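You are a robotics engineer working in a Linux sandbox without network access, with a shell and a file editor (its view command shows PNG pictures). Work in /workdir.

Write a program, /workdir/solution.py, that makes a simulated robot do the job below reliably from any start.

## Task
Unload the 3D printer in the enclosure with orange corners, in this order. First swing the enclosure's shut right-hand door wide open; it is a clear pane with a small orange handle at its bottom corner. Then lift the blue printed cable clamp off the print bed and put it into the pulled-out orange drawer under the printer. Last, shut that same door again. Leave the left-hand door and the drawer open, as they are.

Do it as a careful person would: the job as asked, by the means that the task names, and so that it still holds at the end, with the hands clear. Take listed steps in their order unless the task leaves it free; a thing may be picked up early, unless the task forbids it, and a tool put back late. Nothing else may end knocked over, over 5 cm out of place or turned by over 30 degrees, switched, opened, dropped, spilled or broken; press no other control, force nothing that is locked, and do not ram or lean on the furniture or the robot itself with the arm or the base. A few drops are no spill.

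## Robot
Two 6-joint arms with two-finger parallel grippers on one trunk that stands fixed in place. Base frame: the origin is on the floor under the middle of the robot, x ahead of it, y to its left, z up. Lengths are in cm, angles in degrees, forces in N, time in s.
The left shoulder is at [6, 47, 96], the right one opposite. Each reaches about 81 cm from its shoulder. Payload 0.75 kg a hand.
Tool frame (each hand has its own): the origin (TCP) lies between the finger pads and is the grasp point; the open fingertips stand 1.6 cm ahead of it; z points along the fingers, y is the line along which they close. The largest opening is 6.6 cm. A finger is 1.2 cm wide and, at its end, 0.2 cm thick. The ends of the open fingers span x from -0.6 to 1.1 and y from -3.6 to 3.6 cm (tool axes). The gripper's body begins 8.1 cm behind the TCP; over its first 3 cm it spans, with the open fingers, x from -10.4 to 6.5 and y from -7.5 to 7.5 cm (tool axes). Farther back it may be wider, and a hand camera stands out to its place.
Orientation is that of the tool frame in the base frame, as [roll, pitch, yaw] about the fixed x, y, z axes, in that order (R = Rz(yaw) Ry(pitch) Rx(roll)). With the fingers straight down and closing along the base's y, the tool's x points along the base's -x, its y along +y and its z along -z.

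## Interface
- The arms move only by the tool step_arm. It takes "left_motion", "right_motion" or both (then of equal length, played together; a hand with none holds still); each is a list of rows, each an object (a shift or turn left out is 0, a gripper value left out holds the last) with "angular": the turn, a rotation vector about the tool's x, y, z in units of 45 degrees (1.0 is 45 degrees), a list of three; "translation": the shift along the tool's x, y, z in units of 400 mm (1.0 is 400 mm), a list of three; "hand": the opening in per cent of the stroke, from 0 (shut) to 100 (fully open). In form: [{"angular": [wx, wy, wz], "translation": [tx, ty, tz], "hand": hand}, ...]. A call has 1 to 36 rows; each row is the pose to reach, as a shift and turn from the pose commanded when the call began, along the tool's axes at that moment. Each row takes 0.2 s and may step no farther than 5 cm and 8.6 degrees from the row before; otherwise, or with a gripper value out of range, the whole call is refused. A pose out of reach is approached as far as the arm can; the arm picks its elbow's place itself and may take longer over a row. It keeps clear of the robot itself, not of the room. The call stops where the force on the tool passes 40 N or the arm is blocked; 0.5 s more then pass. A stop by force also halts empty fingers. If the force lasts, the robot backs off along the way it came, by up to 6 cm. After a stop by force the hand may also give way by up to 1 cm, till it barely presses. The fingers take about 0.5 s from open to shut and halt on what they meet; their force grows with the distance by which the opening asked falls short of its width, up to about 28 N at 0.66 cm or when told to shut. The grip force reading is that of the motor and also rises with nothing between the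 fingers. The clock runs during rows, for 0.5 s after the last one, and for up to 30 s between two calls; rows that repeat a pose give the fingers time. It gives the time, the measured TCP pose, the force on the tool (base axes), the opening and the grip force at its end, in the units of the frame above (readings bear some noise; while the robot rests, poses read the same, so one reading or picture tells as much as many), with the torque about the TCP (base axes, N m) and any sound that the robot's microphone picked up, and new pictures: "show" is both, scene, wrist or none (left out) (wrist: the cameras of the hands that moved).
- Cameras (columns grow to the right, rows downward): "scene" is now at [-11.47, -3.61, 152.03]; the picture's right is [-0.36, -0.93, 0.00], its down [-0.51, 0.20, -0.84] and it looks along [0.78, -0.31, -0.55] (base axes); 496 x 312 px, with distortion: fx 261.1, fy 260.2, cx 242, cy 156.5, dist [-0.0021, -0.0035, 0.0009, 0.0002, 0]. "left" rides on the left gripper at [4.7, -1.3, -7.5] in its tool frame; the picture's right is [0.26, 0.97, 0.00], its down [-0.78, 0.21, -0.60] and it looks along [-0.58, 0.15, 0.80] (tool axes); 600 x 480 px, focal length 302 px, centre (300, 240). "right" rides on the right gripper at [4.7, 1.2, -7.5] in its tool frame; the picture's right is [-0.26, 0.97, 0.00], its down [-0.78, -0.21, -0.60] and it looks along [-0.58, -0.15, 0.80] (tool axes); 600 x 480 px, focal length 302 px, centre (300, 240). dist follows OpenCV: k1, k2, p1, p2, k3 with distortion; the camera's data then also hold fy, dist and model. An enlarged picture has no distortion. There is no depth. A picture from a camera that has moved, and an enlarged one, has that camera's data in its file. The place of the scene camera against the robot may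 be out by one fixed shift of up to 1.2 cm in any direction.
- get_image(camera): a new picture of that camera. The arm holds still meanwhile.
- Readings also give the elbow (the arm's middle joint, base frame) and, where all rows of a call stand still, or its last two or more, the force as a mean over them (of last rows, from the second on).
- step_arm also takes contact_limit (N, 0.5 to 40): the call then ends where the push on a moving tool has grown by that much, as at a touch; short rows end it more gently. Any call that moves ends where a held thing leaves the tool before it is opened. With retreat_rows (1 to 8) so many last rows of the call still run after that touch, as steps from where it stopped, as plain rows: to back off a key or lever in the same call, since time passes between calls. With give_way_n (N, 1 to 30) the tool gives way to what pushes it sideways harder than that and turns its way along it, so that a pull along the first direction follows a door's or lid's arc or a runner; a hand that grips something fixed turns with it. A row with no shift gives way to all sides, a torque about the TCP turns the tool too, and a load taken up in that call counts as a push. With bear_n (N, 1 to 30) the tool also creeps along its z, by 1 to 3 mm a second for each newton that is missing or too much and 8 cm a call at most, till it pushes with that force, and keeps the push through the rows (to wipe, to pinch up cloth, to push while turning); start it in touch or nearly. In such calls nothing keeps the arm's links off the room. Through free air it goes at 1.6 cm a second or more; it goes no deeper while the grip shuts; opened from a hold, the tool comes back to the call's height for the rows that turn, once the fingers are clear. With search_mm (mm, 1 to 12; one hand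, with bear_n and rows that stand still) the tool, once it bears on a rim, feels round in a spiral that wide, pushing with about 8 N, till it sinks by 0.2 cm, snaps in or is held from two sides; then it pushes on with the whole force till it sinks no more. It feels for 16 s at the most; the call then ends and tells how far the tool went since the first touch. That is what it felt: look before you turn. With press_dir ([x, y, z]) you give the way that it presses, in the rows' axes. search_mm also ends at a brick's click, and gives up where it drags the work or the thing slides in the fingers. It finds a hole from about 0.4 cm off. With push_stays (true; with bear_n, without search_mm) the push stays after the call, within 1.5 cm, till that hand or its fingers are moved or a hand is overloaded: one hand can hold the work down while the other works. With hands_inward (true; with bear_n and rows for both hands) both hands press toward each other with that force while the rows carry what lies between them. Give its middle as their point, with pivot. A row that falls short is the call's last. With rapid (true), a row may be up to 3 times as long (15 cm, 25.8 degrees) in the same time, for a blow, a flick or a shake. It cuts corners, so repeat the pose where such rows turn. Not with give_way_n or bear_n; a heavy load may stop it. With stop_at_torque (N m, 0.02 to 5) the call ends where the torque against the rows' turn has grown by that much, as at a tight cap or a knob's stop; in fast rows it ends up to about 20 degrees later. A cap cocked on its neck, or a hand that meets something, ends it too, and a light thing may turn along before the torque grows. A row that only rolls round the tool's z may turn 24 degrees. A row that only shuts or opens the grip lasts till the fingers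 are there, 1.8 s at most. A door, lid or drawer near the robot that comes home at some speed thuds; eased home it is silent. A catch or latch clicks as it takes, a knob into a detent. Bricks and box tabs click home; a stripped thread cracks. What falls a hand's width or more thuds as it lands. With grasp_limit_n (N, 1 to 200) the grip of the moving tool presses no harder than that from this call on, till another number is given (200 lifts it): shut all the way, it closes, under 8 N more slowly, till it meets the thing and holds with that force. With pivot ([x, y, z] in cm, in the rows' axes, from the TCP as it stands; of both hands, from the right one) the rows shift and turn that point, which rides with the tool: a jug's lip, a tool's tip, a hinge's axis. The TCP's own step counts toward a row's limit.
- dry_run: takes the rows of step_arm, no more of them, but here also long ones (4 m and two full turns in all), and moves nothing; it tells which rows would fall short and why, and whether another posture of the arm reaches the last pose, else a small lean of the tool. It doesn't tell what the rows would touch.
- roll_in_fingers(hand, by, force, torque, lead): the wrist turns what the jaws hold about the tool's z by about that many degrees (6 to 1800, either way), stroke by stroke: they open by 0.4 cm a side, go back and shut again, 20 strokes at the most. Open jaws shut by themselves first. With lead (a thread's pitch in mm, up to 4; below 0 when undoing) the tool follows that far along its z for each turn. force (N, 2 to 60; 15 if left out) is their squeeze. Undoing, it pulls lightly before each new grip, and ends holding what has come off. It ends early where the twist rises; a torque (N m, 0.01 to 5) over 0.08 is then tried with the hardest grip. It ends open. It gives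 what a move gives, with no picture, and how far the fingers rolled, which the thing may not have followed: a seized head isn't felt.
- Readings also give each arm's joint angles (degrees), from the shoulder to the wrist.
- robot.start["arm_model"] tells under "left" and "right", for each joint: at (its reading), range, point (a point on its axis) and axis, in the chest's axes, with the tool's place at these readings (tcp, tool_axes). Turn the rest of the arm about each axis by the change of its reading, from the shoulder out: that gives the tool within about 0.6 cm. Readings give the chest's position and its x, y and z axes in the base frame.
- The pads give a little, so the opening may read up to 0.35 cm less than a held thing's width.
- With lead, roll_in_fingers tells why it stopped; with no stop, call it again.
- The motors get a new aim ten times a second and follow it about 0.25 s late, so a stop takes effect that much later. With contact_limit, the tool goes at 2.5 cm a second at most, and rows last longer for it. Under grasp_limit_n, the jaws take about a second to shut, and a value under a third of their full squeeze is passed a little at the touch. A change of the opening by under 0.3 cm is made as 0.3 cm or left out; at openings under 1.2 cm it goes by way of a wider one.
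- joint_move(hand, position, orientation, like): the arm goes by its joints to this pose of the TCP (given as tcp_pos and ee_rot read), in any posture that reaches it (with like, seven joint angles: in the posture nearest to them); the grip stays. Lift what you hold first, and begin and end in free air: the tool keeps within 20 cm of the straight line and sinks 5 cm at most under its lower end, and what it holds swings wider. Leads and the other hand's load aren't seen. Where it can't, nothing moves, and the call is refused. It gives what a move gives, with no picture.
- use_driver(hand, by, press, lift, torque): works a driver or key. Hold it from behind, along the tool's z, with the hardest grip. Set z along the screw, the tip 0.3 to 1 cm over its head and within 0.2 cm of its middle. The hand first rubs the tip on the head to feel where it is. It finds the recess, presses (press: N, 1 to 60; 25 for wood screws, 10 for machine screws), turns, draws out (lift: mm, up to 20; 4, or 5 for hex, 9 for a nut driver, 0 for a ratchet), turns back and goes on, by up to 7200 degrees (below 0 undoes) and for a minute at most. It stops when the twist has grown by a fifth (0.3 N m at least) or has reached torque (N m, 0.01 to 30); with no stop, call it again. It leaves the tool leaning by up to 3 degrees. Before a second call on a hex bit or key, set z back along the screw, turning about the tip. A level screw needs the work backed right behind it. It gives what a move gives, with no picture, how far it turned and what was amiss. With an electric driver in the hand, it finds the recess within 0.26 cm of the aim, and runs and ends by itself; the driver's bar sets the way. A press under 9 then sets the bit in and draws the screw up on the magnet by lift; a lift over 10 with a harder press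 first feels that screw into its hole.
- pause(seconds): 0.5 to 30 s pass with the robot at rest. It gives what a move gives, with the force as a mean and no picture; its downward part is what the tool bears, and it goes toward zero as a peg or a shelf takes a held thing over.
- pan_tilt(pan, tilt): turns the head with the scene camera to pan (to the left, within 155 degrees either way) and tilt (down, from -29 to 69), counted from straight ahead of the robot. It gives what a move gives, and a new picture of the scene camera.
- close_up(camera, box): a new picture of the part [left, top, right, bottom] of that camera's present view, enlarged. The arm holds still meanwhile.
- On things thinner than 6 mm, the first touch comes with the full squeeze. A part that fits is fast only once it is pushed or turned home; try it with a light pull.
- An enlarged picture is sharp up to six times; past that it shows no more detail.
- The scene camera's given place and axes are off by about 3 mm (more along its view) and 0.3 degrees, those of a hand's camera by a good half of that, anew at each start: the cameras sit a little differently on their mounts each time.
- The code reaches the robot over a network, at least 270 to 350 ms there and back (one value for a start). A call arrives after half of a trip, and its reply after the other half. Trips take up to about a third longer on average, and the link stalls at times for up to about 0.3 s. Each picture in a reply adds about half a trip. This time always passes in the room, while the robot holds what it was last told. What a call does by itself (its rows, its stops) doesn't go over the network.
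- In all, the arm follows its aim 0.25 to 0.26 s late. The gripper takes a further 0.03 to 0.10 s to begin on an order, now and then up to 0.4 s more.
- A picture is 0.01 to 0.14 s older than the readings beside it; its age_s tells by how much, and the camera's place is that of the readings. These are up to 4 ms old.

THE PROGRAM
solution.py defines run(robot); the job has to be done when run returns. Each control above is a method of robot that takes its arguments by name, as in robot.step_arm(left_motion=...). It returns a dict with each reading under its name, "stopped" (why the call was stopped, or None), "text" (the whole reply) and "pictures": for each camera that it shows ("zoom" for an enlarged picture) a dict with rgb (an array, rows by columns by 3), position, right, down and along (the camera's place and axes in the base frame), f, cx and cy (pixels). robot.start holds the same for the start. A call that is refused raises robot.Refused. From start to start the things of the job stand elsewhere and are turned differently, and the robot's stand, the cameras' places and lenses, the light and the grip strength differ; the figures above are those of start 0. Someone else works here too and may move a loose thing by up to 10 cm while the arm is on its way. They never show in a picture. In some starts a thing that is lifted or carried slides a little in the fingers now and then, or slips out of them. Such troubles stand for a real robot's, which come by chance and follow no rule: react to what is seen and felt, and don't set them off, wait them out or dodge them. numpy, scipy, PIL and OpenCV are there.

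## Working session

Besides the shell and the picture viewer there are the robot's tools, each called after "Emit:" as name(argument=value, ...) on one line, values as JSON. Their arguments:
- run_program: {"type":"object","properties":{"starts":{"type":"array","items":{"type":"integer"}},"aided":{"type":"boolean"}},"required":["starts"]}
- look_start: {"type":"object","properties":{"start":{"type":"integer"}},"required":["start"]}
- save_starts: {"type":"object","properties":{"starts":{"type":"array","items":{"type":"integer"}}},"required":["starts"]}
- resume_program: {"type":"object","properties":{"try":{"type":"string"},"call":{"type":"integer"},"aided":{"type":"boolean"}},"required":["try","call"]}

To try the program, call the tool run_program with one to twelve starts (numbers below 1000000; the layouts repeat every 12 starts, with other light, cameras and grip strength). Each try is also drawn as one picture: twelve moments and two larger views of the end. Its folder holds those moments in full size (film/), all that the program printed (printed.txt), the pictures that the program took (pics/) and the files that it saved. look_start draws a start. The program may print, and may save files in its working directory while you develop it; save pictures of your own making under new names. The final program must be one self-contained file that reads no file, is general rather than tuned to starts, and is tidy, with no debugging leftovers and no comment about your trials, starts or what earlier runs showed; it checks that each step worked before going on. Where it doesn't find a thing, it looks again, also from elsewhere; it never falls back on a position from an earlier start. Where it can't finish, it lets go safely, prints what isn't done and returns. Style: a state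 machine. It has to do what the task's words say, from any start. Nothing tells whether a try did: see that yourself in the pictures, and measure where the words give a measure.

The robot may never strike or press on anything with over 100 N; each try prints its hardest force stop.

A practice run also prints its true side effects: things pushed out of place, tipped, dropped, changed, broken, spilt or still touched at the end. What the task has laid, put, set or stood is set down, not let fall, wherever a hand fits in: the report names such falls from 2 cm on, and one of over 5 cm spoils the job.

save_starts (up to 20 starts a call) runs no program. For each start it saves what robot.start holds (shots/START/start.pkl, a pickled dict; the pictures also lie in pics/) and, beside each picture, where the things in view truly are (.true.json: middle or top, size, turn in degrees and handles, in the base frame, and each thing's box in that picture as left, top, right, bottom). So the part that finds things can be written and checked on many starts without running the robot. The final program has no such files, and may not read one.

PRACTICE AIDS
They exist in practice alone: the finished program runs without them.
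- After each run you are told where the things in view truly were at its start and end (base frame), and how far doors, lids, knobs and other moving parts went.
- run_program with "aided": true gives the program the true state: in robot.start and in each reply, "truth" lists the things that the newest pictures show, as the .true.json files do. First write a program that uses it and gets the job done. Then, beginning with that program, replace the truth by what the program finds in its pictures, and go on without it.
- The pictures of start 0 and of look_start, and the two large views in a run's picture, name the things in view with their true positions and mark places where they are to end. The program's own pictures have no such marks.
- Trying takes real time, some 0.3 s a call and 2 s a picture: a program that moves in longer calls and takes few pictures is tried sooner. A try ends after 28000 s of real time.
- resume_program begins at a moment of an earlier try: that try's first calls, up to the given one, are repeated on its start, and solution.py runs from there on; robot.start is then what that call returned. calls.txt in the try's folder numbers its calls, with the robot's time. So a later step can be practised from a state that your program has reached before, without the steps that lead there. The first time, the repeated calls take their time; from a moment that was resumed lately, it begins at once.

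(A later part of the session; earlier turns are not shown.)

Emit:
run_program(starts=[1000,1001,1002,1003,1004,1005,1006,1007,1008,1009,1010,1011])

```text
start 1000: the program ran to its end; ended at 281 s after 103 calls; force stops 0; side effects: none; picture: runs/067_start1000/film.png
truly, at the start (base frame, cm): orange enclosure right door middle [44.4, 16.1, 114.6], turned to 0.0 degrees (shut 0.0, open 130.0); blue cable clamp middle [61.5, 33.4, 100.5], turned -154.0 degrees; orange tool drawer middle [40.3, 17.6, 84.0], slid to 13.0 (shut 0.0, open 16.0); orange enclosure left door middle [34.1, 52.4, 114.6], turned to 105.0 degrees (shut 0.0, open 130.0); black enclosure left door middle [39.3, -26.1, 123.0], turned to 99.0 degrees (shut 0.0, open 130.0); black enclosure right door middle [49.0, -62.0, 123.0], turned to 0.0 degrees (shut 0.0, open 130.0); orange enclosure power button middle [44.0, 52.7, 97.9], slid to -0.0 (shut 0.0, open 0.3); black enclosure printer dial middle [51.9, -44.8, 101.4], turned to -50.0 degrees (shut -50.0, open 50.0); orange enclosure printer dial middle [47.7, 33.4, 96.9], turned to -50.0 degrees (shut -50.0, open 50.0); black enclosure printer stop key middle [51.3, -57.0, 100.3], slid to -0.0 (shut 0.0, open 0.2); black enclosure printer start key middle [52.8, -57.0, 101.9], slid to -0.0 (shut 0.0, open 0.2); black enclosure power button middle [48.6, -25.0, 102.6], slid to -0.0 (shut 0.0, open 0.3); textured steel sheet middle [60.2, 24.9, 99.5], turned -90.0 degrees; orange enclosure print bed middle [61.0, 24.9, 98.9], slid to -15.0 (shut -15.0, open 5.0); pink nozzle label middle [51.4, -22.4, 136.6], turned -90.0 degrees; red chain link middle [67.8, -49.0, 104.4], turned -90.0 degrees
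truly, at the end (base frame, cm): orange enclosure right door middle [44.4, 16.1, 114.6], turned to 0.0 degrees (shut 0.0, open 130.0); blue cable clamp middle [38.7, 20.9, 84.0], turned -31.0 degrees; orange tool drawer middle [40.3, 17.6, 84.0], slid to 13.0 (shut 0.0, open 16.0); orange enclosure left door middle [34.1, 52.4, 114.6], turned to 105.0 degrees (shut 0.0, open 130.0); orange enclosure power button middle [44.0, 52.7, 97.9], slid to -0.0 (shut 0.0, open 0.3); black enclosure left door middle [39.3, -26.1, 123.0], turned to 99.0 degrees (shut 0.0, open 130.0); black enclosure printer dial middle [51.9, -44.8, 101.4], turned to -50.0 degrees (shut -50.0, open 50.0); black enclosure right door middle [49.0, -62.0, 123.0], turned to 0.0 degrees (shut 0.0, open 130.0); orange enclosure printer dial middle [47.7, 33.4, 96.9], turned to -50.0 degrees (shut -50.0, open 50.0); black enclosure printer stop key middle [51.3, -57.0, 100.3], slid to -0.0 (shut 0.0, open 0.2); black enclosure printer start key middle [52.8, -57.0, 101.9], slid to -0.0 (shut 0.0, open 0.2); black enclosure power button middle [48.6, -25.0, 102.6], slid to -0.0 (shut 0.0, open 0.3); hex key middle [36.0, 17.8, 83.3], turned -86.0 degrees
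truly, parts that move: orange enclosure right door turns from 0 (shut) to 130 (open) degrees: 0 at the start, 0 to 129.6 on the way, 0 at the end; orange tool drawer slides from 0 (shut) to 160 (open) mm: 130 at the start, 130 to 130 on the way, 130 at the end; orange enclosure left door turns from 0 (shut) to 130 (open) degrees: 105 at the start, 105 to 105 on the way, 105 at the end; black enclosure left door turns from 0 (shut) to 130 (open) degrees: 99 at the start, 99 to 99 on the way, 99 at the end; black enclosure right door turns from 0 (shut) to 130 (open) degrees: 0 at the start, 0 to 0 on the way, 0 at the end; orange enclosure power button slides from 0 (shut) to 3 (open) mm: -0 at the start, -0 to -0 on the way, -0 at the end; black enclosure printer dial turns from -50 (shut) to 50 (open) degrees: -50 at the start, -50 to -50 on the way, -50 at the end; orange enclosure printer dial turns from -50 (shut) to 50 (open) degrees: -50 at the start, -50 to -50 on the way, -50 at the end
Done: the clamp is in the drawer and the door is shut.

start 1001: the program ran to its end; ended at 270 s after 98 calls; force stops 0; side effects: none; picture: runs/067_start1001/film.png
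truly, at the start (base frame, cm): orange enclosure right door middle [49.4, -8.9, 114.6], turned to 0.0 degrees (shut 0.0, open 130.0); blue cable clamp middle [55.9, 6.4, 100.5], turned -127.0 degrees; orange tool drawer middle [45.3, -7.4, 84.0], slid to 13.0 (shut 0.0, open 16.0); orange enclosure left door middle [39.1, 27.4, 114.6], turned to 105.0 degrees (shut 0.0, open 130.0); orange enclosure power button middle [49.0, 27.7, 97.9], slid to -0.0 (shut 0.0, open 0.3); orange enclosure printer stop key middle [52.1, -3.8, 95.8], slid to -0.0 (shut 0.0, open 0.2); orange enclosure printer start key middle [53.6, -3.8, 97.4], slid to -0.0 (shut 0.0, open 0.2); hex key middle [41.0, -7.2, 83.3], turned -86.0 degrees; stubby screwdriver middle [47.5, -7.2, 84.7], turned -95.0 degrees; orange enclosure printer dial middle [52.7, 8.4, 96.9], turned to -50.0 degrees (shut -50.0, open 50.0); black enclosure left door middle [44.3, -51.1, 123.0], turned to 99.0 degrees (shut 0.0, open 130.0)
truly, at the end (base frame, cm): orange enclosure right door middle [49.4, -8.9, 114.6], turned to 0.0 degrees (shut 0.0, open 130.0); blue cable clamp middle [43.2, -8.0, 84.0], turned -156.0 degrees; orange tool drawer middle [45.2, -7.4, 84.0], slid to 13.1 (shut 0.0, open 16.0); black enclosure left door middle [44.3, -51.1, 123.0], turned to 99.0 degrees (shut 0.0, open 130.0); orange enclosure left door middle [39.1, 27.4, 114.6], turned to 105.0 degrees (shut 0.0, open 130.0); black enclosure power button middle [53.6, -50.0, 102.6], slid to -0.0 (shut 0.0, open 0.3); orange enclosure power button middle [49.0, 27.7, 97.9], slid to -0.0 (shut 0.0, open 0.3); pink nozzle label middle [56.4, -47.4, 136.6], turned -90.0 degrees; black enclosure printer dial middle [56.9, -69.8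, 101.4], turned to -50.0 degrees (shut -50.0, open 50.0)
truly, parts that move: orange enclosure right door turns from 0 (shut) to 130 (open) degrees: 0 at the start, 0 to 127.9 on the way, 0 at the end; orange tool drawer slides from 0 (shut) to 160 (open) mm: 130 at the start, 130 to 131 on the way, 131 at the end; orange enclosure left door turns from 0 (shut) to 130 (open) degrees: 105 at the start, 105 to 105 on the way, 105 at the end; orange enclosure power button slides from 0 (shut) to 3 (open) mm: -0 at the start, -0 to -0 on the way, -0 at the end; orange enclosure printer stop key slides from 0 (shut) to 2 (open) mm: -0 at the start, -0 to -0 on the way, -0 at the end; orange enclosure printer start key slides from 0 (shut) to 2 (open) mm: -0 at the start, -0 to -0 on the way, -0 at the end; orange enclosure printer dial turns from -50 (shut) to 50 (open) degrees: -50 at the start, -50 to -50 on the way, -50 at the end; black enclosure left door turns from 0 (shut) to 130 (open) degrees: 99 at the start, 99 to 99 on the way, 99 at the end
Done: the clamp is in the drawer and the door is shut.

start 1002: the program ran to its end; ended at 267 s after 99 calls; force stops 0; side effects: none; picture: runs/067_start1002/film.png
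truly, at the start (base frame, cm): orange enclosure right door middle [49.4, -3.9, 114.6], turned to 0.0 degrees (shut 0.0, open 130.0); blue cable clamp middle [60.0, 3.2, 100.5], turned -66.0 degrees; orange tool drawer middle [45.3, -2.4, 84.0], slid to 13.0 (shut 0.0, open 16.0); orange enclosure left door middle [39.1, 32.4, 114.6], turned to 105.0 degrees (shut 0.0, open 130.0); orange enclosure power button middle [49.0, 32.7, 97.9], slid to -0.0 (shut 0.0, open 0.3); hex key middle [41.0, -2.2, 83.3], turned -86.0 degrees; black enclosure left door middle [44.3, -46.1, 123.0], turned to 99.0 degrees (shut 0.0, open 130.0); stubby screwdriver middle [47.5, -2.2, 84.7], turned -95.0 degrees; orange enclosure printer dial middle [52.7, 13.4, 96.9], turned to -50.0 degrees (shut -50.0, open 50.0)
truly, at the end (base frame, cm): orange enclosure right door middle [49.4, -3.9, 114.6], turned to -0.0 degrees (shut 0.0, open 130.0); blue cable clamp middle [43.2, 1.4, 84.0], turned -25.0 degrees; orange tool drawer middle [45.3, -2.4, 84.0], slid to 13.0 (shut 0.0, open 16.0); orange enclosure left door middle [39.1, 32.4, 114.6], turned to 105.0 degrees (shut 0.0, open 130.0); black enclosure left door middle [44.3, -46.1, 123.0], turned to 99.0 degrees (shut 0.0, open 130.0); black enclosure power button middle [53.6, -45.0, 102.6], slid to -0.0 (shut 0.0, open 0.3); orange enclosure power button middle [49.0, 32.7, 97.9], slid to -0.0 (shut 0.0, open 0.3); black enclosure printer dial middle [56.8, -64.8, 101.4], turned to -50.0 degrees (shut -50.0, open 50.0)
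truly, parts that move: orange enclosure right door turns from 0 (shut) to 130 (open) degrees: 0 at the start, 0 to 126.9 on the way, -0 at the end; orange tool drawer slides from 0 (shut) to 160 (open) mm: 130 at the start, 130 to 130 on the way, 130 at the end; orange enclosure left door turns from 0 (shut) to 130 (open) degrees: 105 at the start, 105 to 105 on the way, 105 at the end; orange enclosure power button slides from 0 (shut) to 3 (open) mm: -0 at the start, -0 to -0 on the way, -0 at the end; black enclosure left door turns from 0 (shut) to 130 (open) degrees: 99 at the start, 99 to 99 on the way, 99 at the end; orange enclosure printer dial turns from -50 (shut) to 50 (open) degrees: -50 at the start, -50 to -50 on the way, -50 at the end; black enclosure power button slides from 0 (shut) to 3 (open) mm: -0 at the start, -0 to -0 on the way, -0 at the end; black enclosure printer dial turns from -50 (shut) to 50 (open) degrees: -50 at the start, -50 to -50 on the way, -50 at the end
Setback in PICK_CLAMP: the clamp is no longer where it was
Done: the clamp is in the drawer and the door is shut.

start 1003: the simulator could not run this start; take another

start 1004: the program ran to its end; ended at 334 s after 109 calls; force stops 0; side effects: none; picture: runs/067_start1004/film.png
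truly, at the start (base frame, cm): orange enclosure right door middle [44.4, -13.9, 114.6], turned to 0.0 degrees (shut 0.0, open 130.0); blue cable clamp middle [58.7, -0.5, 100.5], turned 58.0 degrees; orange tool drawer middle [40.3, -12.4, 84.0], slid to 13.0 (shut 0.0, open 16.0); orange enclosure left door middle [34.1, 22.4, 114.6], turned to 105.0 degrees (shut 0.0, open 130.0); black enclosure left door middle [39.3, -56.1, 123.0], turned to 99.0 degrees (shut 0.0, open 130.0); orange enclosure power button middle [44.0, 22.7, 97.9], slid to -0.0 (shut 0.0, open 0.3); black enclosure power button middle [48.6, -55.0, 102.6], slid to -0.0 (shut 0.0, open 0.3); hex key middle [36.0, -12.2, 83.3], turned -86.0 degrees; pink nozzle label middle [51.4, -52.4, 136.6], turned -90.0 degrees; stubby screwdriver middle [42.5, -12.2, 84.7], turned -95.0 degrees; orange enclosure printer dial middle [47.7, 3.4, 96.9], turned to -50.0 degrees (shut -50.0, open 50.0); textured steel sheet middle [60.2, -5.1, 99.5], turned -90.0 degrees; orange enclosure print bed middle [61.0, -5.1, 98.9], slid to -15.0 (shut -15.0, open 5.0); filament feed tube middle [70.3, -20.2, 129.8]; orange enclosure print head middle [70.8, -12.8, 125.2], slid to 7.8 (shut -11.0, open 11.0)
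truly, at the end (base frame, cm): orange enclosure right door middle [44.4, -13.9, 114.6], turned to -0.0 degrees (shut 0.0, open 130.0); blue cable clamp middle [38.2, -10.7, 84.0], turned 18.0 degrees; orange tool drawer middle [40.3, -12.4, 84.0], slid to 13.0 (shut 0.0, open 16.0); black enclosure left door middle [39.3, -56.1, 123.0], turned to 99.0 degrees (shut 0.0, open 130.0); orange enclosure left door middle [34.1, 22.4, 114.6], turned to 105.0 degrees (shut 0.0, open 130.0); black enclosure power button middle [48.6, -55.0, 102.6], slid to -0.0 (shut 0.0, open 0.3); orange enclosure power button middle [44.0, 22.7, 97.9], slid to -0.0 (shut 0.0, open 0.3); pink nozzle label middle [51.4, -52.4, 136.6], turned -90.0 degrees; black enclosure printer dial middle [51.8, -74.8, 101.4], turned to -50.0 degrees (shut -50.0, open 50.0); print spatula middle [52.3, -51.1, 85.2], turned -90.0 degrees
truly, parts that move: orange enclosure right door turns from 0 (shut) to 130 (open) degrees: 0 at the start, 0 to 130 on the way, -0 at the end; orange tool drawer slides from 0 (shut) to 160 (open) mm: 130 at the start, 130 to 130 on the way, 130 at the end; orange enclosure left door turns from 0 (shut) to 130 (open) degrees: 105 at the start, 105 to 105 on the way, 105 at the end; black enclosure left door turns from 0 (shut) to 130 (open) degrees: 99 at the start, 99 to 99 on the way, 99 at the end; orange enclosure power button slides from 0 (shut) to 3 (open) mm: -0 at the start, -0 to -0 on the way, -0 at the end; black enclosure power button slides from 0 (shut) to 3 (open) mm: -0 at the start, -0 to -0 on the way, -0 at the end; orange enclosure printer dial turns from -50 (shut) to 50 (open) degrees: -50 at the start, -50 to -50 on the way, -50 at the end; orange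 enclosure print bed slides from -150 (shut) to 50 (open) mm: -150 at the start, -150 to -150 on the way, -150 at the end
Setback in PICK_CLAMP: the clamp is no longer where it was
Done: the clamp is in the drawer and the door is shut.

start 1005: the program ran to its end; ended at 235 s after 89 calls; force stops 0; side effects: none; picture: runs/067_start1005/film.png
truly, at the start (base frame, cm): orange enclosure right door middle [44.4, 16.1, 114.6], turned to 0.0 degrees (shut 0.0, open 130.0); blue cable clamp middle [58.8, 21.7, 100.5], turned -77.0 degrees; orange tool drawer middle [40.3, 17.6, 84.0], slid to 13.0 (shut 0.0, open 16.0); orange enclosure left door middle [34.1, 52.4, 114.6], turned to 105.0 degrees (shut 0.0, open 130.0); black enclosure left door middle [39.3, -26.1, 123.0], turned to 99.0 degrees (shut 0.0, open 130.0); black enclosure right door middle [49.0, -62.0, 123.0], turned to 0.0 degrees (shut 0.0, open 130.0); black enclosure printer dial middle [51.9, -44.8, 101.4], turned to -50.0 degrees (shut -50.0, open 50.0); orange enclosure printer dial middle [47.7, 33.4, 96.9], turned to -50.0 degrees (shut -50.0, open 50.0); black enclosure printer stop key middle [51.3, -57.0, 100.3], slid to -0.0 (shut 0.0, open 0.2); black enclosure printer start key middle [52.8, -57.0, 101.9], slid to -0.0 (shut 0.0, open 0.2); orange enclosure printer start key middle [48.6, 21.2, 97.4], slid to -0.0 (shut 0.0, open 0.2); orange enclosure printer stop key middle [47.1, 21.2, 95.8], slid to -0.0 (shut 0.0, open 0.2); black enclosure power button middle [48.6, -25.0, 102.6], slid to -0.0 (shut 0.0, open 0.3); orange enclosure power button middle [44.0, 52.7, 97.9], slid to -0.0 (shut 0.0, open 0.3); hex key middle [36.0, 17.8, 83.3], turned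 -86.0 degrees; textured steel sheet middle [60.2, 24.9, 99.5], turned -90.0 degrees
truly, at the end (base frame, cm): orange enclosure right door middle [44.4, 16.1, 114.6], turned to -0.0 degrees (shut 0.0, open 130.0); blue cable clamp middle [37.9, 21.1, 84.0], turned -26.0 degrees; orange tool drawer middle [40.1, 17.6, 84.0], slid to 13.27 (shut 0.0, open 16.0); orange enclosure left door middle [34.1, 52.4, 114.6], turned to 105.0 degrees (shut 0.0, open 130.0); orange enclosure power button middle [44.0, 52.7, 97.9], slid to -0.0 (shut 0.0, open 0.3); black enclosure left door middle [39.3, -26.1, 123.0], turned to 99.0 degrees (shut 0.0, open 130.0); orange enclosure printer dial middle [47.7, 33.4, 96.9], turned to -50.0 degrees (shut -50.0, open 50.0); black enclosure printer dial middle [51.9, -44.8, 101.4], turned to -50.0 degrees (shut -50.0, open 50.0); black enclosure right door middle [49.0, -62.0, 123.0], turned to 0.0 degrees (shut 0.0, open 130.0); black enclosure printer stop key middle [51.3, -57.0, 100.3], slid to -0.0 (shut 0.0, open 0.2); black enclosure printer start key middle [52.8, -57.0, 101.9], slid to -0.0 (shut 0.0, open 0.2); black enclosure power button middle [48.6, -25.0, 102.6], slid to -0.0 (shut 0.0, open 0.3); hex key middle [35.9, 17.8, 83.3], turned -86.0 degrees; stubby screwdriver middle [41.6, 17.8, 84.7], turned -95.0 degrees; orange nozzle drawer middle [53.3, 35.5, 84.0], slid to 0.0 (shut 0.0, open 16.0)
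truly, parts that move: orange enclosure right door turns from 0 (shut) to 130 (open) degrees: 0 at the start, 0 to 129 on the way, -0 at the end; orange tool drawer slides from 0 (shut) to 160 (open) mm: 130 at the start, 130 to 132.7 on the way, 132.7 at the end; orange enclosure left door turns from 0 (shut) to 130 (open) degrees: 105 at the start, 105 to 105 on the way, 105 at the end; black enclosure left door turns from 0 (shut) to 130 (open) degrees: 99 at the start, 99 to 99 on the way, 99 at the end; black enclosure right door turns from 0 (shut) to 130 (open) degrees: 0 at the start, 0 to 0 on the way, 0 at the end; black enclosure printer dial turns from -50 (shut) to 50 (open) degrees: -50 at the start, -50 to -50 on the way, -50 at the end; orange enclosure printer dial turns from -50 (shut) to 50 (open) degrees: -50 at the start, -50 to -50 on the way, -50 at the end; black enclosure printer stop key slides from 0 (shut) to 2 (open) mm: -0 at the start, -0 to -0 on the way, -0 at the end
Done: the clamp is in the drawer and the door is shut.

start 1006: the program ran to its end; ended at 246 s after 88 calls; force stops 0; side effects: none; picture: runs/067_start1006/film.png
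truly, at the start (base frame, cm): orange enclosure right door middle [44.4, 16.1, 114.6], turned to 0.0 degrees (shut 0.0, open 130.0); blue cable clamp middle [55.4, 23.9, 100.5], turned 64.0 degrees; orange tool drawer middle [40.3, 17.6, 84.0], slid to 13.0 (shut 0.0, open 16.0); orange enclosure left door middle [34.1, 52.4, 114.6], turned to 105.0 degrees (shut 0.0, open 130.0); black enclosure left door middle [39.3, -26.1, 123.0], turned to 99.0 degrees (shut 0.0, open 130.0); black enclosure right door middle [49.0, -62.0, 123.0], turned to 0.0 degrees (shut 0.0, open 130.0); black enclosure printer dial middle [51.9, -44.8, 101.4], turned to -50.0 degrees (shut -50.0, open 50.0); orange enclosure printer dial middle [47.7, 33.4, 96.9], turned to -50.0 degrees (shut -50.0, open 50.0); black enclosure printer stop key middle [51.3, -57.0, 100.3], slid to -0.0 (shut 0.0, open 0.2); orange enclosure printer start key middle [48.6, 21.2, 97.4], slid to -0.0 (shut 0.0, open 0.2); black enclosure printer start key middle [52.8, -57.0, 101.9], slid to -0.0 (shut 0.0, open 0.2); orange enclosure printer stop key middle [47.1, 21.2, 95.8], slid to -0.0 (shut 0.0, open 0.2); black enclosure power button middle [48.6, -25.0, 102.6], slid to -0.0 (shut 0.0, open 0.3); orange enclosure power button middle [44.0, 52.7, 97.9], slid to -0.0 (shut 0.0, open 0.3); textured steel sheet middle [60.2, 24.9, 99.5], turned -90.0 degrees; hex key middle [36.0, 17.8, 83.3], turned -86.0 degrees
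truly, at the end (base frame, cm): orange enclosure right door middle [44.4, 16.1, 114.6], turned to -0.0 degrees (shut 0.0, open 130.0); blue cable clamp middle [38.1, 16.9, 84.0], turned 26.0 degrees; orange tool drawer middle [40.3, 17.6, 84.0], slid to 13.0 (shut 0.0, open 16.0); orange enclosure left door middle [34.1, 52.4, 114.6], turned to 105.0 degrees (shut 0.0, open 130.0); orange enclosure power button middle [44.0, 52.7, 97.9], slid to -0.0 (shut 0.0, open 0.3); black enclosure left door middle [39.3, -26.1, 123.0], turned to 99.0 degrees (shut 0.0, open 130.0); black enclosure printer dial middle [51.9, -44.8, 101.4], turned to -50.0 degrees (shut -50.0, open 50.0); black enclosure right door middle [49.0, -62.0, 123.0], turned to 0.0 degrees (shut 0.0, open 130.0); black enclosure printer stop key middle [51.3, -57.0, 100.3], slid to -0.0 (shut 0.0, open 0.2); orange enclosure printer dial middle [47.7, 33.4, 96.9], turned to -50.0 degrees (shut -50.0, open 50.0); black enclosure printer start key middle [52.8, -57.0, 101.9], slid to -0.0 (shut 0.0, open 0.2); black enclosure power button middle [48.6, -25.0, 102.6], slid to -0.0 (shut 0.0, open 0.3); hex key middle [36.0, 17.8, 83.3], turned -86.0 degrees
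truly, parts that move: orange enclosure right door turns from 0 (shut) to 130 (open) degrees: 0 at the start, 0 to 129.9 on the way, -0 at the end; orange tool drawer slides from 0 (shut) to 160 (open) mm: 130 at the start, 130 to 130 on the way, 130 at the end; orange enclosure left door turns from 0 (shut) to 130 (open) degrees: 105 at the start, 105 to 105 on the way, 105 at the end; black enclosure left door turns from 0 (shut) to 130 (open) degrees: 99 at the start, 99 to 99 on the way, 99 at the end; black enclosure right door turns from 0 (shut) to 130 (open) degrees: 0 at the start, 0 to 0 on the way, 0 at the end; black enclosure printer dial turns from -50 (shut) to 50 (open) degrees: -50 at the start, -50 to -50 on the way, -50 at the end; orange enclosure printer dial turns from -50 (shut) to 50 (open) degrees: -50 at the start, -50 to -50 on the way, -50 at the end; black enclosure printer stop key slides from 0 (shut) to 2 (open) mm: -0 at the start, -0 to -0 on the way, -0 at the end
Done: the clamp is in the drawer and the door is shut.

start 1007: the program ran to its end; ended at 432 s after 154 calls; force stops 1, the hardest at 40 N; side effects: none; picture: runs/067_start1007/film.png
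truly, at the start (base frame, cm): orange enclosure right door middle [44.4, -13.9, 114.6], turned to 0.0 degrees (shut 0.0, open 130.0); blue cable clamp middle [58.7, -2.8, 100.5], turned -90.0 degrees; orange tool drawer middle [40.3, -12.4, 84.0], slid to 13.0 (shut 0.0, open 16.0); orange enclosure left door middle [34.1, 22.4, 114.6], turned to 105.0 degrees (shut 0.0, open 130.0); black enclosure left door middle [39.3, -56.1, 123.0], turned to 99.0 degrees (shut 0.0, open 130.0); orange enclosure power button middle [44.0, 22.7, 97.9], slid to -0.0 (shut 0.0, open 0.3); black enclosure power button middle [48.6, -55.0, 102.6], slid to -0.0 (shut 0.0, open 0.3); pink nozzle label middle [51.4, -52.4, 136.6], turned -90.0 degrees; hex key middle [36.0, -12.2, 83.3], turned -86.0 degrees; stubby screwdriver middle [42.5, -12.2, 84.7], turned -95.0 degrees; orange enclosure printer dial middle [47.7, 3.4, 96.9], turned to -50.0 degrees (shut -50.0, open 50.0); textured steel sheet middle [60.2, -5.1, 99.5], turned -90.0 degrees; orange enclosure print bed middle [61.0, -5.1, 98.9], slid to -15.0 (shut -15.0, open 5.0); filament feed tube middle [70.3, -20.2, 129.8]; orange enclosure print head middle [70.8, -12.8, 125.2], slid to 7.8 (shut -11.0, open 11.0)
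truly, at the end (base frame, cm): orange enclosure right door middle [44.4, -13.9, 114.6], turned to -0.0 degrees (shut 0.0, open 130.0); blue cable clamp middle [38.1, -12.5, 84.0], turned -164.0 degrees; orange tool drawer middle [40.0, -12.4, 84.0], slid to 13.29 (shut 0.0, open 16.0); black enclosure left door middle [39.3, -56.1, 123.0], turned to 99.0 degrees (shut 0.0, open 130.0); orange enclosure left door middle [34.1, 22.4, 114.6], turned to 105.0 degrees (shut 0.0, open 130.0); black enclosure power button middle [48.6, -55.0, 102.6], slid to -0.0 (shut 0.0, open 0.3); orange enclosure power button middle [44.0, 22.7, 97.9], slid to -0.0 (shut 0.0, open 0.3); pink nozzle label middle [51.4, -52.4, 136.6], turned -90.0 degrees; print spatula middle [52.3, -51.1, 85.2], turned -90.0 degrees
truly, parts that move: orange enclosure right door turns from 0 (shut) to 130 (open) degrees: 0 at the start, 0 to 130 on the way, -0 at the end; orange tool drawer slides from 0 (shut) to 160 (open) mm: 130 at the start, 129.7 to 132.9 on the way, 132.9 at the end; orange enclosure left door turns from 0 (shut) to 130 (open) degrees: 105 at the start, 105 to 105 on the way, 105 at the end; black enclosure left door turns from 0 (shut) to 130 (open) degrees: 99 at the start, 99 to 99 on the way, 99 at the end; orange enclosure power button slides from 0 (shut) to 3 (open) mm: -0 at the start, -0 to -0 on the way, -0 at the end; black enclosure power button slides from 0 (shut) to 3 (open) mm: -0 at the start, -0 to -0 on the way, -0 at the end; orange enclosure printer dial turns from -50 (shut) to 50 (open) degrees: -50 at the start, -50 to -50 on the way, -50 at the end; orange enclosure print bed slides from -150 (shut) to 50 (open) mm: -150 at the start, -150 to -149.9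 on the way, -149.9 at the end
Setback in PICK_CLAMP: the clamp is no longer where it was
Setback in PICK_CLAMP: the right arm has come to the end of its reach
Setback in SWING_BACK: the right arm stopped in row 3 (right hand): the held thing left the tool; the commanded pose is now the measured one
Done: the clamp is in the drawer and the door is shut.

start 1008: the program ran to its end; ended at 255 s after 94 calls; force stops 0; side effects: none; picture: runs/067_start1008/film.png
truly, at the start (base frame, cm): orange enclosure right door middle [54.4, -8.9, 114.6], turned to 0.0 degrees (shut 0.0, open 130.0); blue cable clamp middle [63.0, 4.1, 100.5], turned -105.0 degrees; orange tool drawer middle [50.3, -7.4, 84.0], slid to 13.0 (shut 0.0, open 16.0); orange enclosure left door middle [44.1, 27.4, 114.6], turned to 105.0 degrees (shut 0.0, open 130.0); orange enclosure power button middle [54.0, 27.7, 97.9], slid to -0.0 (shut 0.0, open 0.3); black enclosure left door middle [49.3, -51.1, 123.0], turned to 99.0 degrees (shut 0.0, open 130.0); hex key middle [46.0, -7.2, 83.3], turned -86.0 degrees; stubby screwdriver middle [52.5, -7.2, 84.7], turned -95.0 degrees; black enclosure power button middle [58.6, -50.0, 102.6], slid to -0.0 (shut 0.0, open 0.3); orange enclosure printer dial middle [57.7, 8.4, 96.9], turned to -50.0 degrees (shut -50.0, open 50.0)
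truly, at the end (base frame, cm): orange enclosure right door middle [54.4, -8.9, 114.6], turned to -0.0 degrees (shut 0.0, open 130.0); blue cable clamp middle [47.9, -7.2, 84.0], turned -163.0 degrees; orange tool drawer middle [50.2, -7.4, 84.0], slid to 13.16 (shut 0.0, open 16.0); black enclosure left door middle [49.3, -51.1, 123.0], turned to 99.0 degrees (shut 0.0, open 130.0); orange enclosure left door middle [44.1, 27.4, 114.6], turned to 105.0 degrees (shut 0.0, open 130.0); black enclosure power button middle [58.6, -50.0, 102.6], slid to -0.0 (shut 0.0, open 0.3); orange enclosure power button middle [54.0, 27.7, 97.9], slid to -0.0 (shut 0.0, open 0.3)
truly, parts that move: orange enclosure right door turns from 0 (shut) to 130 (open) degrees: 0 at the start, 0 to 130 on the way, -0 at the end; orange tool drawer slides from 0 (shut) to 160 (open) mm: 130 at the start, 130 to 131.6 on the way, 131.6 at the end; orange enclosure left door turns from 0 (shut) to 130 (open) degrees: 105 at the start, 105 to 105 on the way, 105 at the end; orange enclosure power button slides from 0 (shut) to 3 (open) mm: -0 at the start, -0 to -0 on the way, -0 at the end; black enclosure left door turns from 0 (shut) to 130 (open) degrees: 99 at the start, 99 to 99 on the way, 99 at the end; black enclosure power button slides from 0 (shut) to 3 (open) mm: -0 at the start, -0 to -0 on the way, -0 at the end; orange enclosure printer dial turns from -50 (shut) to 50 (open) degrees: -50 at the start, -50 to -50 on the way, -50 at the end; orange enclosure printer stop key slides from 0 (shut) to 2 (open) mm: -0 at the start, -0 to -0 on the way, -0 at the end
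Setback in PICK_CLAMP: the clamp is no longer where it was
Done: the clamp is in the drawer and the door is shut.

start 1009: the program ran to its end; ended at 238 s after 88 calls; force stops 0; side effects: none; picture: runs/067_start1009/film.png
truly, at the start (base frame, cm): orange enclosure right door middle [49.4, 21.1, 114.6], turned to 0.0 degrees (shut 0.0, open 130.0); blue cable clamp middle [63.2, 23.1, 100.5], turned -140.0 degrees; orange tool drawer middle [45.3, 22.6, 84.0], slid to 13.0 (shut 0.0, open 16.0); black enclosure right door middle [54.0, -57.0, 123.0], turned to 0.0 degrees (shut 0.0, open 130.0); orange enclosure printer stop key middle [52.1, 26.2, 95.8], slid to -0.0 (shut 0.0, open 0.2); orange enclosure printer start key middle [53.6, 26.2, 97.4], slid to -0.0 (shut 0.0, open 0.2); black enclosure left door middle [44.3, -21.1, 123.0], turned to 99.0 degrees (shut 0.0, open 130.0); orange enclosure left door middle [39.1, 57.4, 114.6], turned to 105.0 degrees (shut 0.0, open 130.0); black enclosure printer stop key middle [56.3, -52.0, 100.3], slid to -0.0 (shut 0.0, open 0.2); black enclosure printer dial middle [56.9, -39.8, 101.4], turned to -50.0 degrees (shut -50.0, open 50.0); black enclosure printer start key middle [57.8, -52.0, 101.9], slid to -0.0 (shut 0.0, open 0.2); orange enclosure printer dial middle [52.7, 38.4, 96.9], turned to -50.0 degrees (shut -50.0, open 50.0); hex key middle [41.0, 22.8, 83.3], turned -86.0 degrees; stubby screwdriver middle [47.5, 22.8, 84.7], turned -95.0 degrees; black enclosure power button middle [53.6, -20.0, 102.6], slid to -0.0 (shut 0.0, open 0.3); textured steel sheet middle [65.2, 29.9, 99.5], turned -90.0 degrees
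truly, at the end (base frame, cm): orange enclosure right door middle [49.4, 21.1, 114.6], turned to 0.0 degrees (shut 0.0, open 130.0); blue cable clamp middle [43.2, 26.3, 84.0], turned -26.0 degrees; orange tool drawer middle [45.2, 22.6, 84.0], slid to 13.1 (shut 0.0, open 16.0); orange enclosure left door middle [39.1, 57.4, 114.6], turned to 105.0 degrees (shut 0.0, open 130.0); orange enclosure power button middle [49.0, 57.7, 97.9], slid to -0.0 (shut 0.0, open 0.3); black enclosure left door middle [44.3, -21.1, 123.0], turned to 99.0 degrees (shut 0.0, open 130.0); black enclosure right door middle [54.0, -57.0, 123.0], turned to 0.0 degrees (shut 0.0, open 130.0); orange enclosure printer dial middle [52.7, 38.4, 96.9], turned to -50.0 degrees (shut -50.0, open 50.0); black enclosure printer stop key middle [56.3, -52.0, 100.3], slid to -0.0 (shut 0.0, open 0.2); black enclosure printer dial middle [56.9, -39.8, 101.4], turned to -50.0 degrees (shut -50.0, open 50.0); black enclosure printer start key middle [57.8, -52.0, 101.9], slid to -0.0 (shut 0.0, open 0.2); hex key middle [40.9, 22.8, 83.3], turned -86.0 degrees; black enclosure power button middle [53.6, -20.0, 102.6], slid to -0.0 (shut 0.0, open 0.3)
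truly, parts that move: orange enclosure right door turns from 0 (shut) to 130 (open) degrees: 0 at the start, 0 to 127.4 on the way, 0 at the end; orange tool drawer slides from 0 (shut) to 160 (open) mm: 130 at the start, 130 to 131 on the way, 131 at the end; black enclosure right door turns from 0 (shut) to 130 (open) degrees: 0 at the start, 0 to 0 on the way, 0 at the end; orange enclosure printer stop key slides from 0 (shut) to 2 (open) mm: -0 at the start, -0 to -0 on the way, -0 at the end; orange enclosure printer start key slides from 0 (shut) to 2 (open) mm: -0 at the start, -0 to -0 on the way, -0 at the end; black enclosure left door turns from 0 (shut) to 130 (open) degrees: 99 at the start, 99 to 99 on the way, 99 at the end; orange enclosure left door turns from 0 (shut) to 130 (open) degrees: 105 at the start, 105 to 105 on the way, 105 at the end; black enclosure printer stop key slides from 0 (shut) to 2 (open) mm: -0 at the start, -0 to -0 on the way, -0 at the end
Done: the clamp is in the drawer and the door is shut.

start 1010: the program ran to its end; ended at 299 s after 104 calls; force stops 1, the hardest at 40 N; side effects: none; picture: runs/067_start1010/film.png
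truly, at the start (base frame, cm): orange enclosure right door middle [49.4, -8.9, 114.6], turned to 0.0 degrees (shut 0.0, open 130.0); blue cable clamp middle [58.0, 8.4, 100.5], turned -108.0 degrees; orange tool drawer middle [45.3, -7.4, 84.0], slid to 13.0 (shut 0.0, open 16.0); orange enclosure left door middle [39.1, 27.4, 114.6], turned to 105.0 degrees (shut 0.0, open 130.0); orange enclosure printer stop key middle [52.1, -3.8, 95.8], slid to -0.0 (shut 0.0, open 0.2); orange enclosure printer start key middle [53.6, -3.8, 97.4], slid to -0.0 (shut 0.0, open 0.2); orange enclosure printer dial middle [52.7, 8.4, 96.9], turned to -50.0 degrees (shut -50.0, open 50.0); hex key middle [41.0, -7.2, 83.3], turned -86.0 degrees; orange enclosure power button middle [49.0, 27.7, 97.9], slid to -0.0 (shut 0.0, open 0.3); black enclosure left door middle [44.3, -51.1, 123.0], turned to 99.0 degrees (shut 0.0, open 130.0); stubby screwdriver middle [47.5, -7.2, 84.7], turned -95.0 degrees; black enclosure power button middle [53.6, -50.0, 102.6], slid to -0.0 (shut 0.0, open 0.3); textured steel sheet middle [65.2, -0.1, 99.5], turned -90.0 degrees; orange enclosure print bed middle [66.0, -0.1, 98.9], slid to -15.0 (shut -15.0, open 5.0); pink nozzle label middle [56.4, -47.4, 136.6], turned -90.0 degrees
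truly, at the end (base frame, cm): orange enclosure right door middle [49.4, -8.9, 114.6], turned to 0.0 degrees (shut 0.0, open 130.0); blue cable clamp middle [43.1, -6.5, 84.0], turned -155.0 degrees; orange tool drawer middle [45.3, -7.4, 84.0], slid to 13.0 (shut 0.0, open 16.0); black enclosure left door middle [44.3, -51.1, 123.0], turned to 99.0 degrees (shut 0.0, open 130.0); orange enclosure left door middle [39.1, 27.4, 114.6], turned to 105.0 degrees (shut 0.0, open 130.0); black enclosure power button middle [53.6, -50.0, 102.6], slid to -0.0 (shut 0.0, open 0.3); orange enclosure power button middle [49.0, 27.7, 97.9], slid to -0.0 (shut 0.0, open 0.3); pink nozzle label middle [56.4, -47.4, 136.6], turned -90.0 degrees; black enclosure printer dial middle [56.9, -69.8, 101.4], turned to -50.0 degrees (shut -50.0, open 50.0)
truly, parts that move: orange enclosure right door turns from 0 (shut) to 130 (open) degrees: 0 at the start, 0 to 128.2 on the way, 0 at the end; orange tool drawer slides from 0 (shut) to 160 (open) mm: 130 at the start, 130 to 130 on the way, 130 at the end; orange enclosure left door turns from 0 (shut) to 130 (open) degrees: 105 at the start, 105 to 105 on the way, 105 at the end; orange enclosure printer stop key slides from 0 (shut) to 2 (open) mm: -0 at the start, -0 to -0 on the way, -0 at the end; orange enclosure printer start key slides from 0 (shut) to 2 (open) mm: -0 at the start, -0 to -0 on the way, -0 at the end; orange enclosure printer dial turns from -50 (shut) to 50 (open) degrees: -50 at the start, -50 to -50 on the way, -50 at the end; orange enclosure power button slides from 0 (shut) to 3 (open) mm: -0 at the start, -0 to -0 on the way, -0 at the end; black enclosure left door turns from 0 (shut) to 130 (open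) degrees: 99 at the start, 99 to 99 on the way, 99 at the end
Setback in PICK_CLAMP: the clamp is no longer where it was
Done: the clamp is in the drawer and the door is shut.

start 1011: the program ran to its end; ended at 278 s after 101 calls; force stops 0; side effects: none; picture: runs/067_start1011/film.png
truly, at the start (base frame, cm): orange enclosure right door middle [49.4, -8.9, 114.6], turned to 0.0 degrees (shut 0.0, open 130.0); blue cable clamp middle [58.9, -4.6, 100.5], turned -43.0 degrees; orange tool drawer middle [45.3, -7.4, 84.0], slid to 13.0 (shut 0.0, open 16.0); orange enclosure left door middle [39.1, 27.4, 114.6], turned to 105.0 degrees (shut 0.0, open 130.0); orange enclosure power button middle [49.0, 27.7, 97.9], slid to -0.0 (shut 0.0, open 0.3); black enclosure left door middle [44.3, -51.1, 123.0], turned to 99.0 degrees (shut 0.0, open 130.0); hex key middle [41.0, -7.2, 83.3], turned -86.0 degrees; black enclosure power button middle [53.6, -50.0, 102.6], slid to -0.0 (shut 0.0, open 0.3); stubby screwdriver middle [47.5, -7.2, 84.7], turned -95.0 degrees; pink nozzle label middle [56.4, -47.4, 136.6], turned -90.0 degrees; orange enclosure printer dial middle [52.7, 8.4, 96.9], turned to -50.0 degrees (shut -50.0, open 50.0)
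truly, at the end (base frame, cm): orange enclosure right door middle [49.4, -8.9, 114.6], turned to -0.0 degrees (shut 0.0, open 130.0); blue cable clamp middle [43.3, -4.1, 84.0], turned -27.0 degrees; orange tool drawer middle [45.3, -7.4, 84.0], slid to 13.01 (shut 0.0, open 16.0); black enclosure left door middle [44.3, -51.1, 123.0], turned to 99.0 degrees (shut 0.0, open 130.0); orange enclosure left door middle [39.1, 27.4, 114.6], turned to 105.0 degrees (shut 0.0, open 130.0); black enclosure power button middle [53.6, -50.0, 102.6], slid to -0.0 (shut 0.0, open 0.3); orange enclosure power button middle [49.0, 27.7, 97.9], slid to -0.0 (shut 0.0, open 0.3); pink nozzle label middle [56.4, -47.4, 136.6], turned -90.0 degrees; black enclosure printer dial middle [56.9, -69.8, 101.4], turned to -50.0 degrees (shut -50.0, open 50.0)
truly, parts that move: orange enclosure right door turns from 0 (shut) to 130 (open) degrees: 0 at the start, 0 to 126.2 on the way, -0 at the end; orange tool drawer slides from 0 (shut) to 160 (open) mm: 130 at the start, 130 to 130.1 on the way, 130.1 at the end; orange enclosure left door turns from 0 (shut) to 130 (open) degrees: 105 at the start, 105 to 105 on the way, 105 at the end; orange enclosure power button slides from 0 (shut) to 3 (open) mm: -0 at the start, -0 to -0 on the way, -0 at the end; black enclosure left door turns from 0 (shut) to 130 (open) degrees: 99 at the start, 99 to 99 on the way, 99 at the end; black enclosure power button slides from 0 (shut) to 3 (open) mm: -0 at the start, -0 to -0 on the way, -0 at the end; orange enclosure printer dial turns from -50 (shut) to 50 (open) degrees: -50 at the start, -50 to -50 on the way, -50 at the end; black enclosure printer dial turns from -50 (shut) to 50 (open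) degrees: -50 at the start, -50 to -50 on the way, -50 at the end
Done: the clamp is in the drawer and the door is shut.
```

```bash
cd /workdir; md5sum solution.py runs/067_start1007/solution.py; cat runs/067_start1007/printed.txt; ls runs | tail -13
```

```text
d05f730760c86ed4cea6b03bf1cd9cd5  solution.py
d05f730760c86ed4cea6b03bf1cd9cd5  runs/067_start1007/solution.py
Setback in PICK_CLAMP: the clamp is no longer where it was
Setback in PICK_CLAMP: the right arm has come to the end of its reach
Setback in SWING_BACK: the right arm stopped in row 3 (right hand): the held thing left the tool; the commanded pose is now the measured one
Done: the clamp is in the drawer and the door is shut.
066_start393
066_start395
067_start1000
067_start1001
067_start1002
067_start1004
067_start1005
067_start1006
067_start1007
067_start1008
067_start1009
067_start1010
067_start1011
```

View /workdir/runs/067_start1007/film.png

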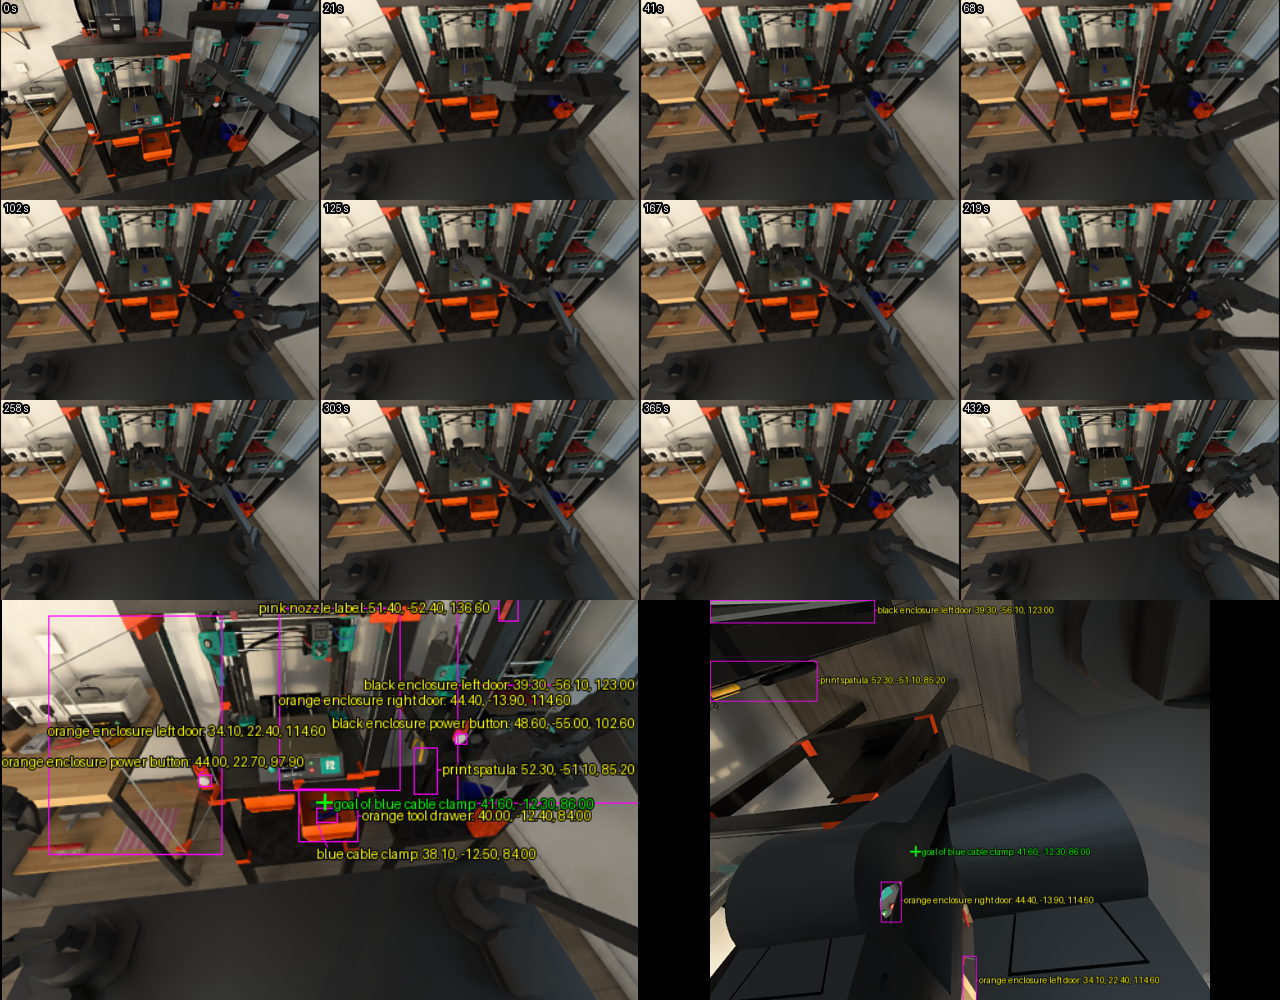

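Emit:
run_program(starts=[1015])

```text
start 1015: the program ran to its end; ended at 391 s after 132 calls; force stops 0; side effects: none; picture: runs/068_start1015/film.png
truly, at the start (base frame, cm): orange enclosure right door middle [49.4, 1.1, 114.6], turned to 0.0 degrees (shut 0.0, open 130.0); blue cable clamp middle [60.2, 11.7, 100.5], turned 26.0 degrees; orange tool drawer middle [45.3, 2.6, 84.0], slid to 13.0 (shut 0.0, open 16.0); orange enclosure left door middle [39.1, 37.4, 114.6], turned to 105.0 degrees (shut 0.0, open 130.0); orange enclosure printer stop key middle [52.1, 6.2, 95.8], slid to -0.0 (shut 0.0, open 0.2); orange enclosure printer start key middle [53.6, 6.2, 97.4], slid to -0.0 (shut 0.0, open 0.2); orange enclosure printer dial middle [52.7, 18.4, 96.9], turned to -50.0 degrees (shut -50.0, open 50.0); black enclosure left door middle [44.3, -41.1, 123.0], turned to 99.0 degrees (shut 0.0, open 130.0); hex key middle [41.0, 2.8, 83.3], turned -86.0 degrees; stubby screwdriver middle [47.5, 2.8, 84.7], turned -95.0 degrees; orange enclosure power button middle [49.0, 37.7, 97.9], slid to -0.0 (shut 0.0, open 0.3); black enclosure power button middle [53.6, -40.0, 102.6], slid to -0.0 (shut 0.0, open 0.3); textured steel sheet middle [65.2, 9.9, 99.5], turned -90.0 degrees; orange enclosure print bed middle [66.0, 9.9, 98.9], slid to -15.0 (shut -15.0, open 5.0); pink nozzle label middle [56.4, -37.4, 136.6], turned -90.0 degrees
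truly, at the end (base frame, cm): orange enclosure right door middle [49.4, 1.1, 114.6], turned to -0.0 degrees (shut 0.0, open 130.0); blue cable clamp middle [43.1, 2.6, 84.0], turned 19.0 degrees; orange tool drawer middle [45.0, 2.6, 84.0], slid to 13.31 (shut 0.0, open 16.0); orange enclosure left door middle [39.1, 37.4, 114.6], turned to 105.0 degrees (shut 0.0, open 130.0); black enclosure left door middle [44.3, -41.1, 123.0], turned to 99.0 degrees (shut 0.0, open 130.0); orange enclosure power button middle [49.0, 37.7, 97.9], slid to -0.0 (shut 0.0, open 0.3); black enclosure power button middle [53.6, -40.0, 102.6], slid to -0.0 (shut 0.0, open 0.3); black enclosure printer dial middle [56.8, -59.8, 101.4], turned to -50.0 degrees (shut -50.0, open 50.0); pink nozzle label middle [56.4, -37.4, 136.6], turned -90.0 degrees
truly, parts that move: orange enclosure right door turns from 0 (shut) to 130 (open) degrees: 0 at the start, 0 to 127.5 on the way, -0 at the end; orange tool drawer slides from 0 (shut) to 160 (open) mm: 130 at the start, 130 to 133.1 on the way, 133.1 at the end; orange enclosure left door turns from 0 (shut) to 130 (open) degrees: 105 at the start, 105 to 105 on the way, 105 at the end; orange enclosure printer stop key slides from 0 (shut) to 2 (open) mm: -0 at the start, -0 to -0 on the way, -0 at the end; orange enclosure printer start key slides from 0 (shut) to 2 (open) mm: -0 at the start, -0 to -0 on the way, -0 at the end; orange enclosure printer dial turns from -50 (shut) to 50 (open) degrees: -50 at the start, -50 to -50 on the way, -50 at the end; black enclosure left door turns from 0 (shut) to 130 (open) degrees: 99 at the start, 99 to 99 on the way, 99 at the end; orange enclosure power button slides from 0 (shut) to 3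 (open) mm: -0 at the start, -0 to -0 on the way, -0 at the end
Done: the clamp is in the drawer and the door is shut.
```

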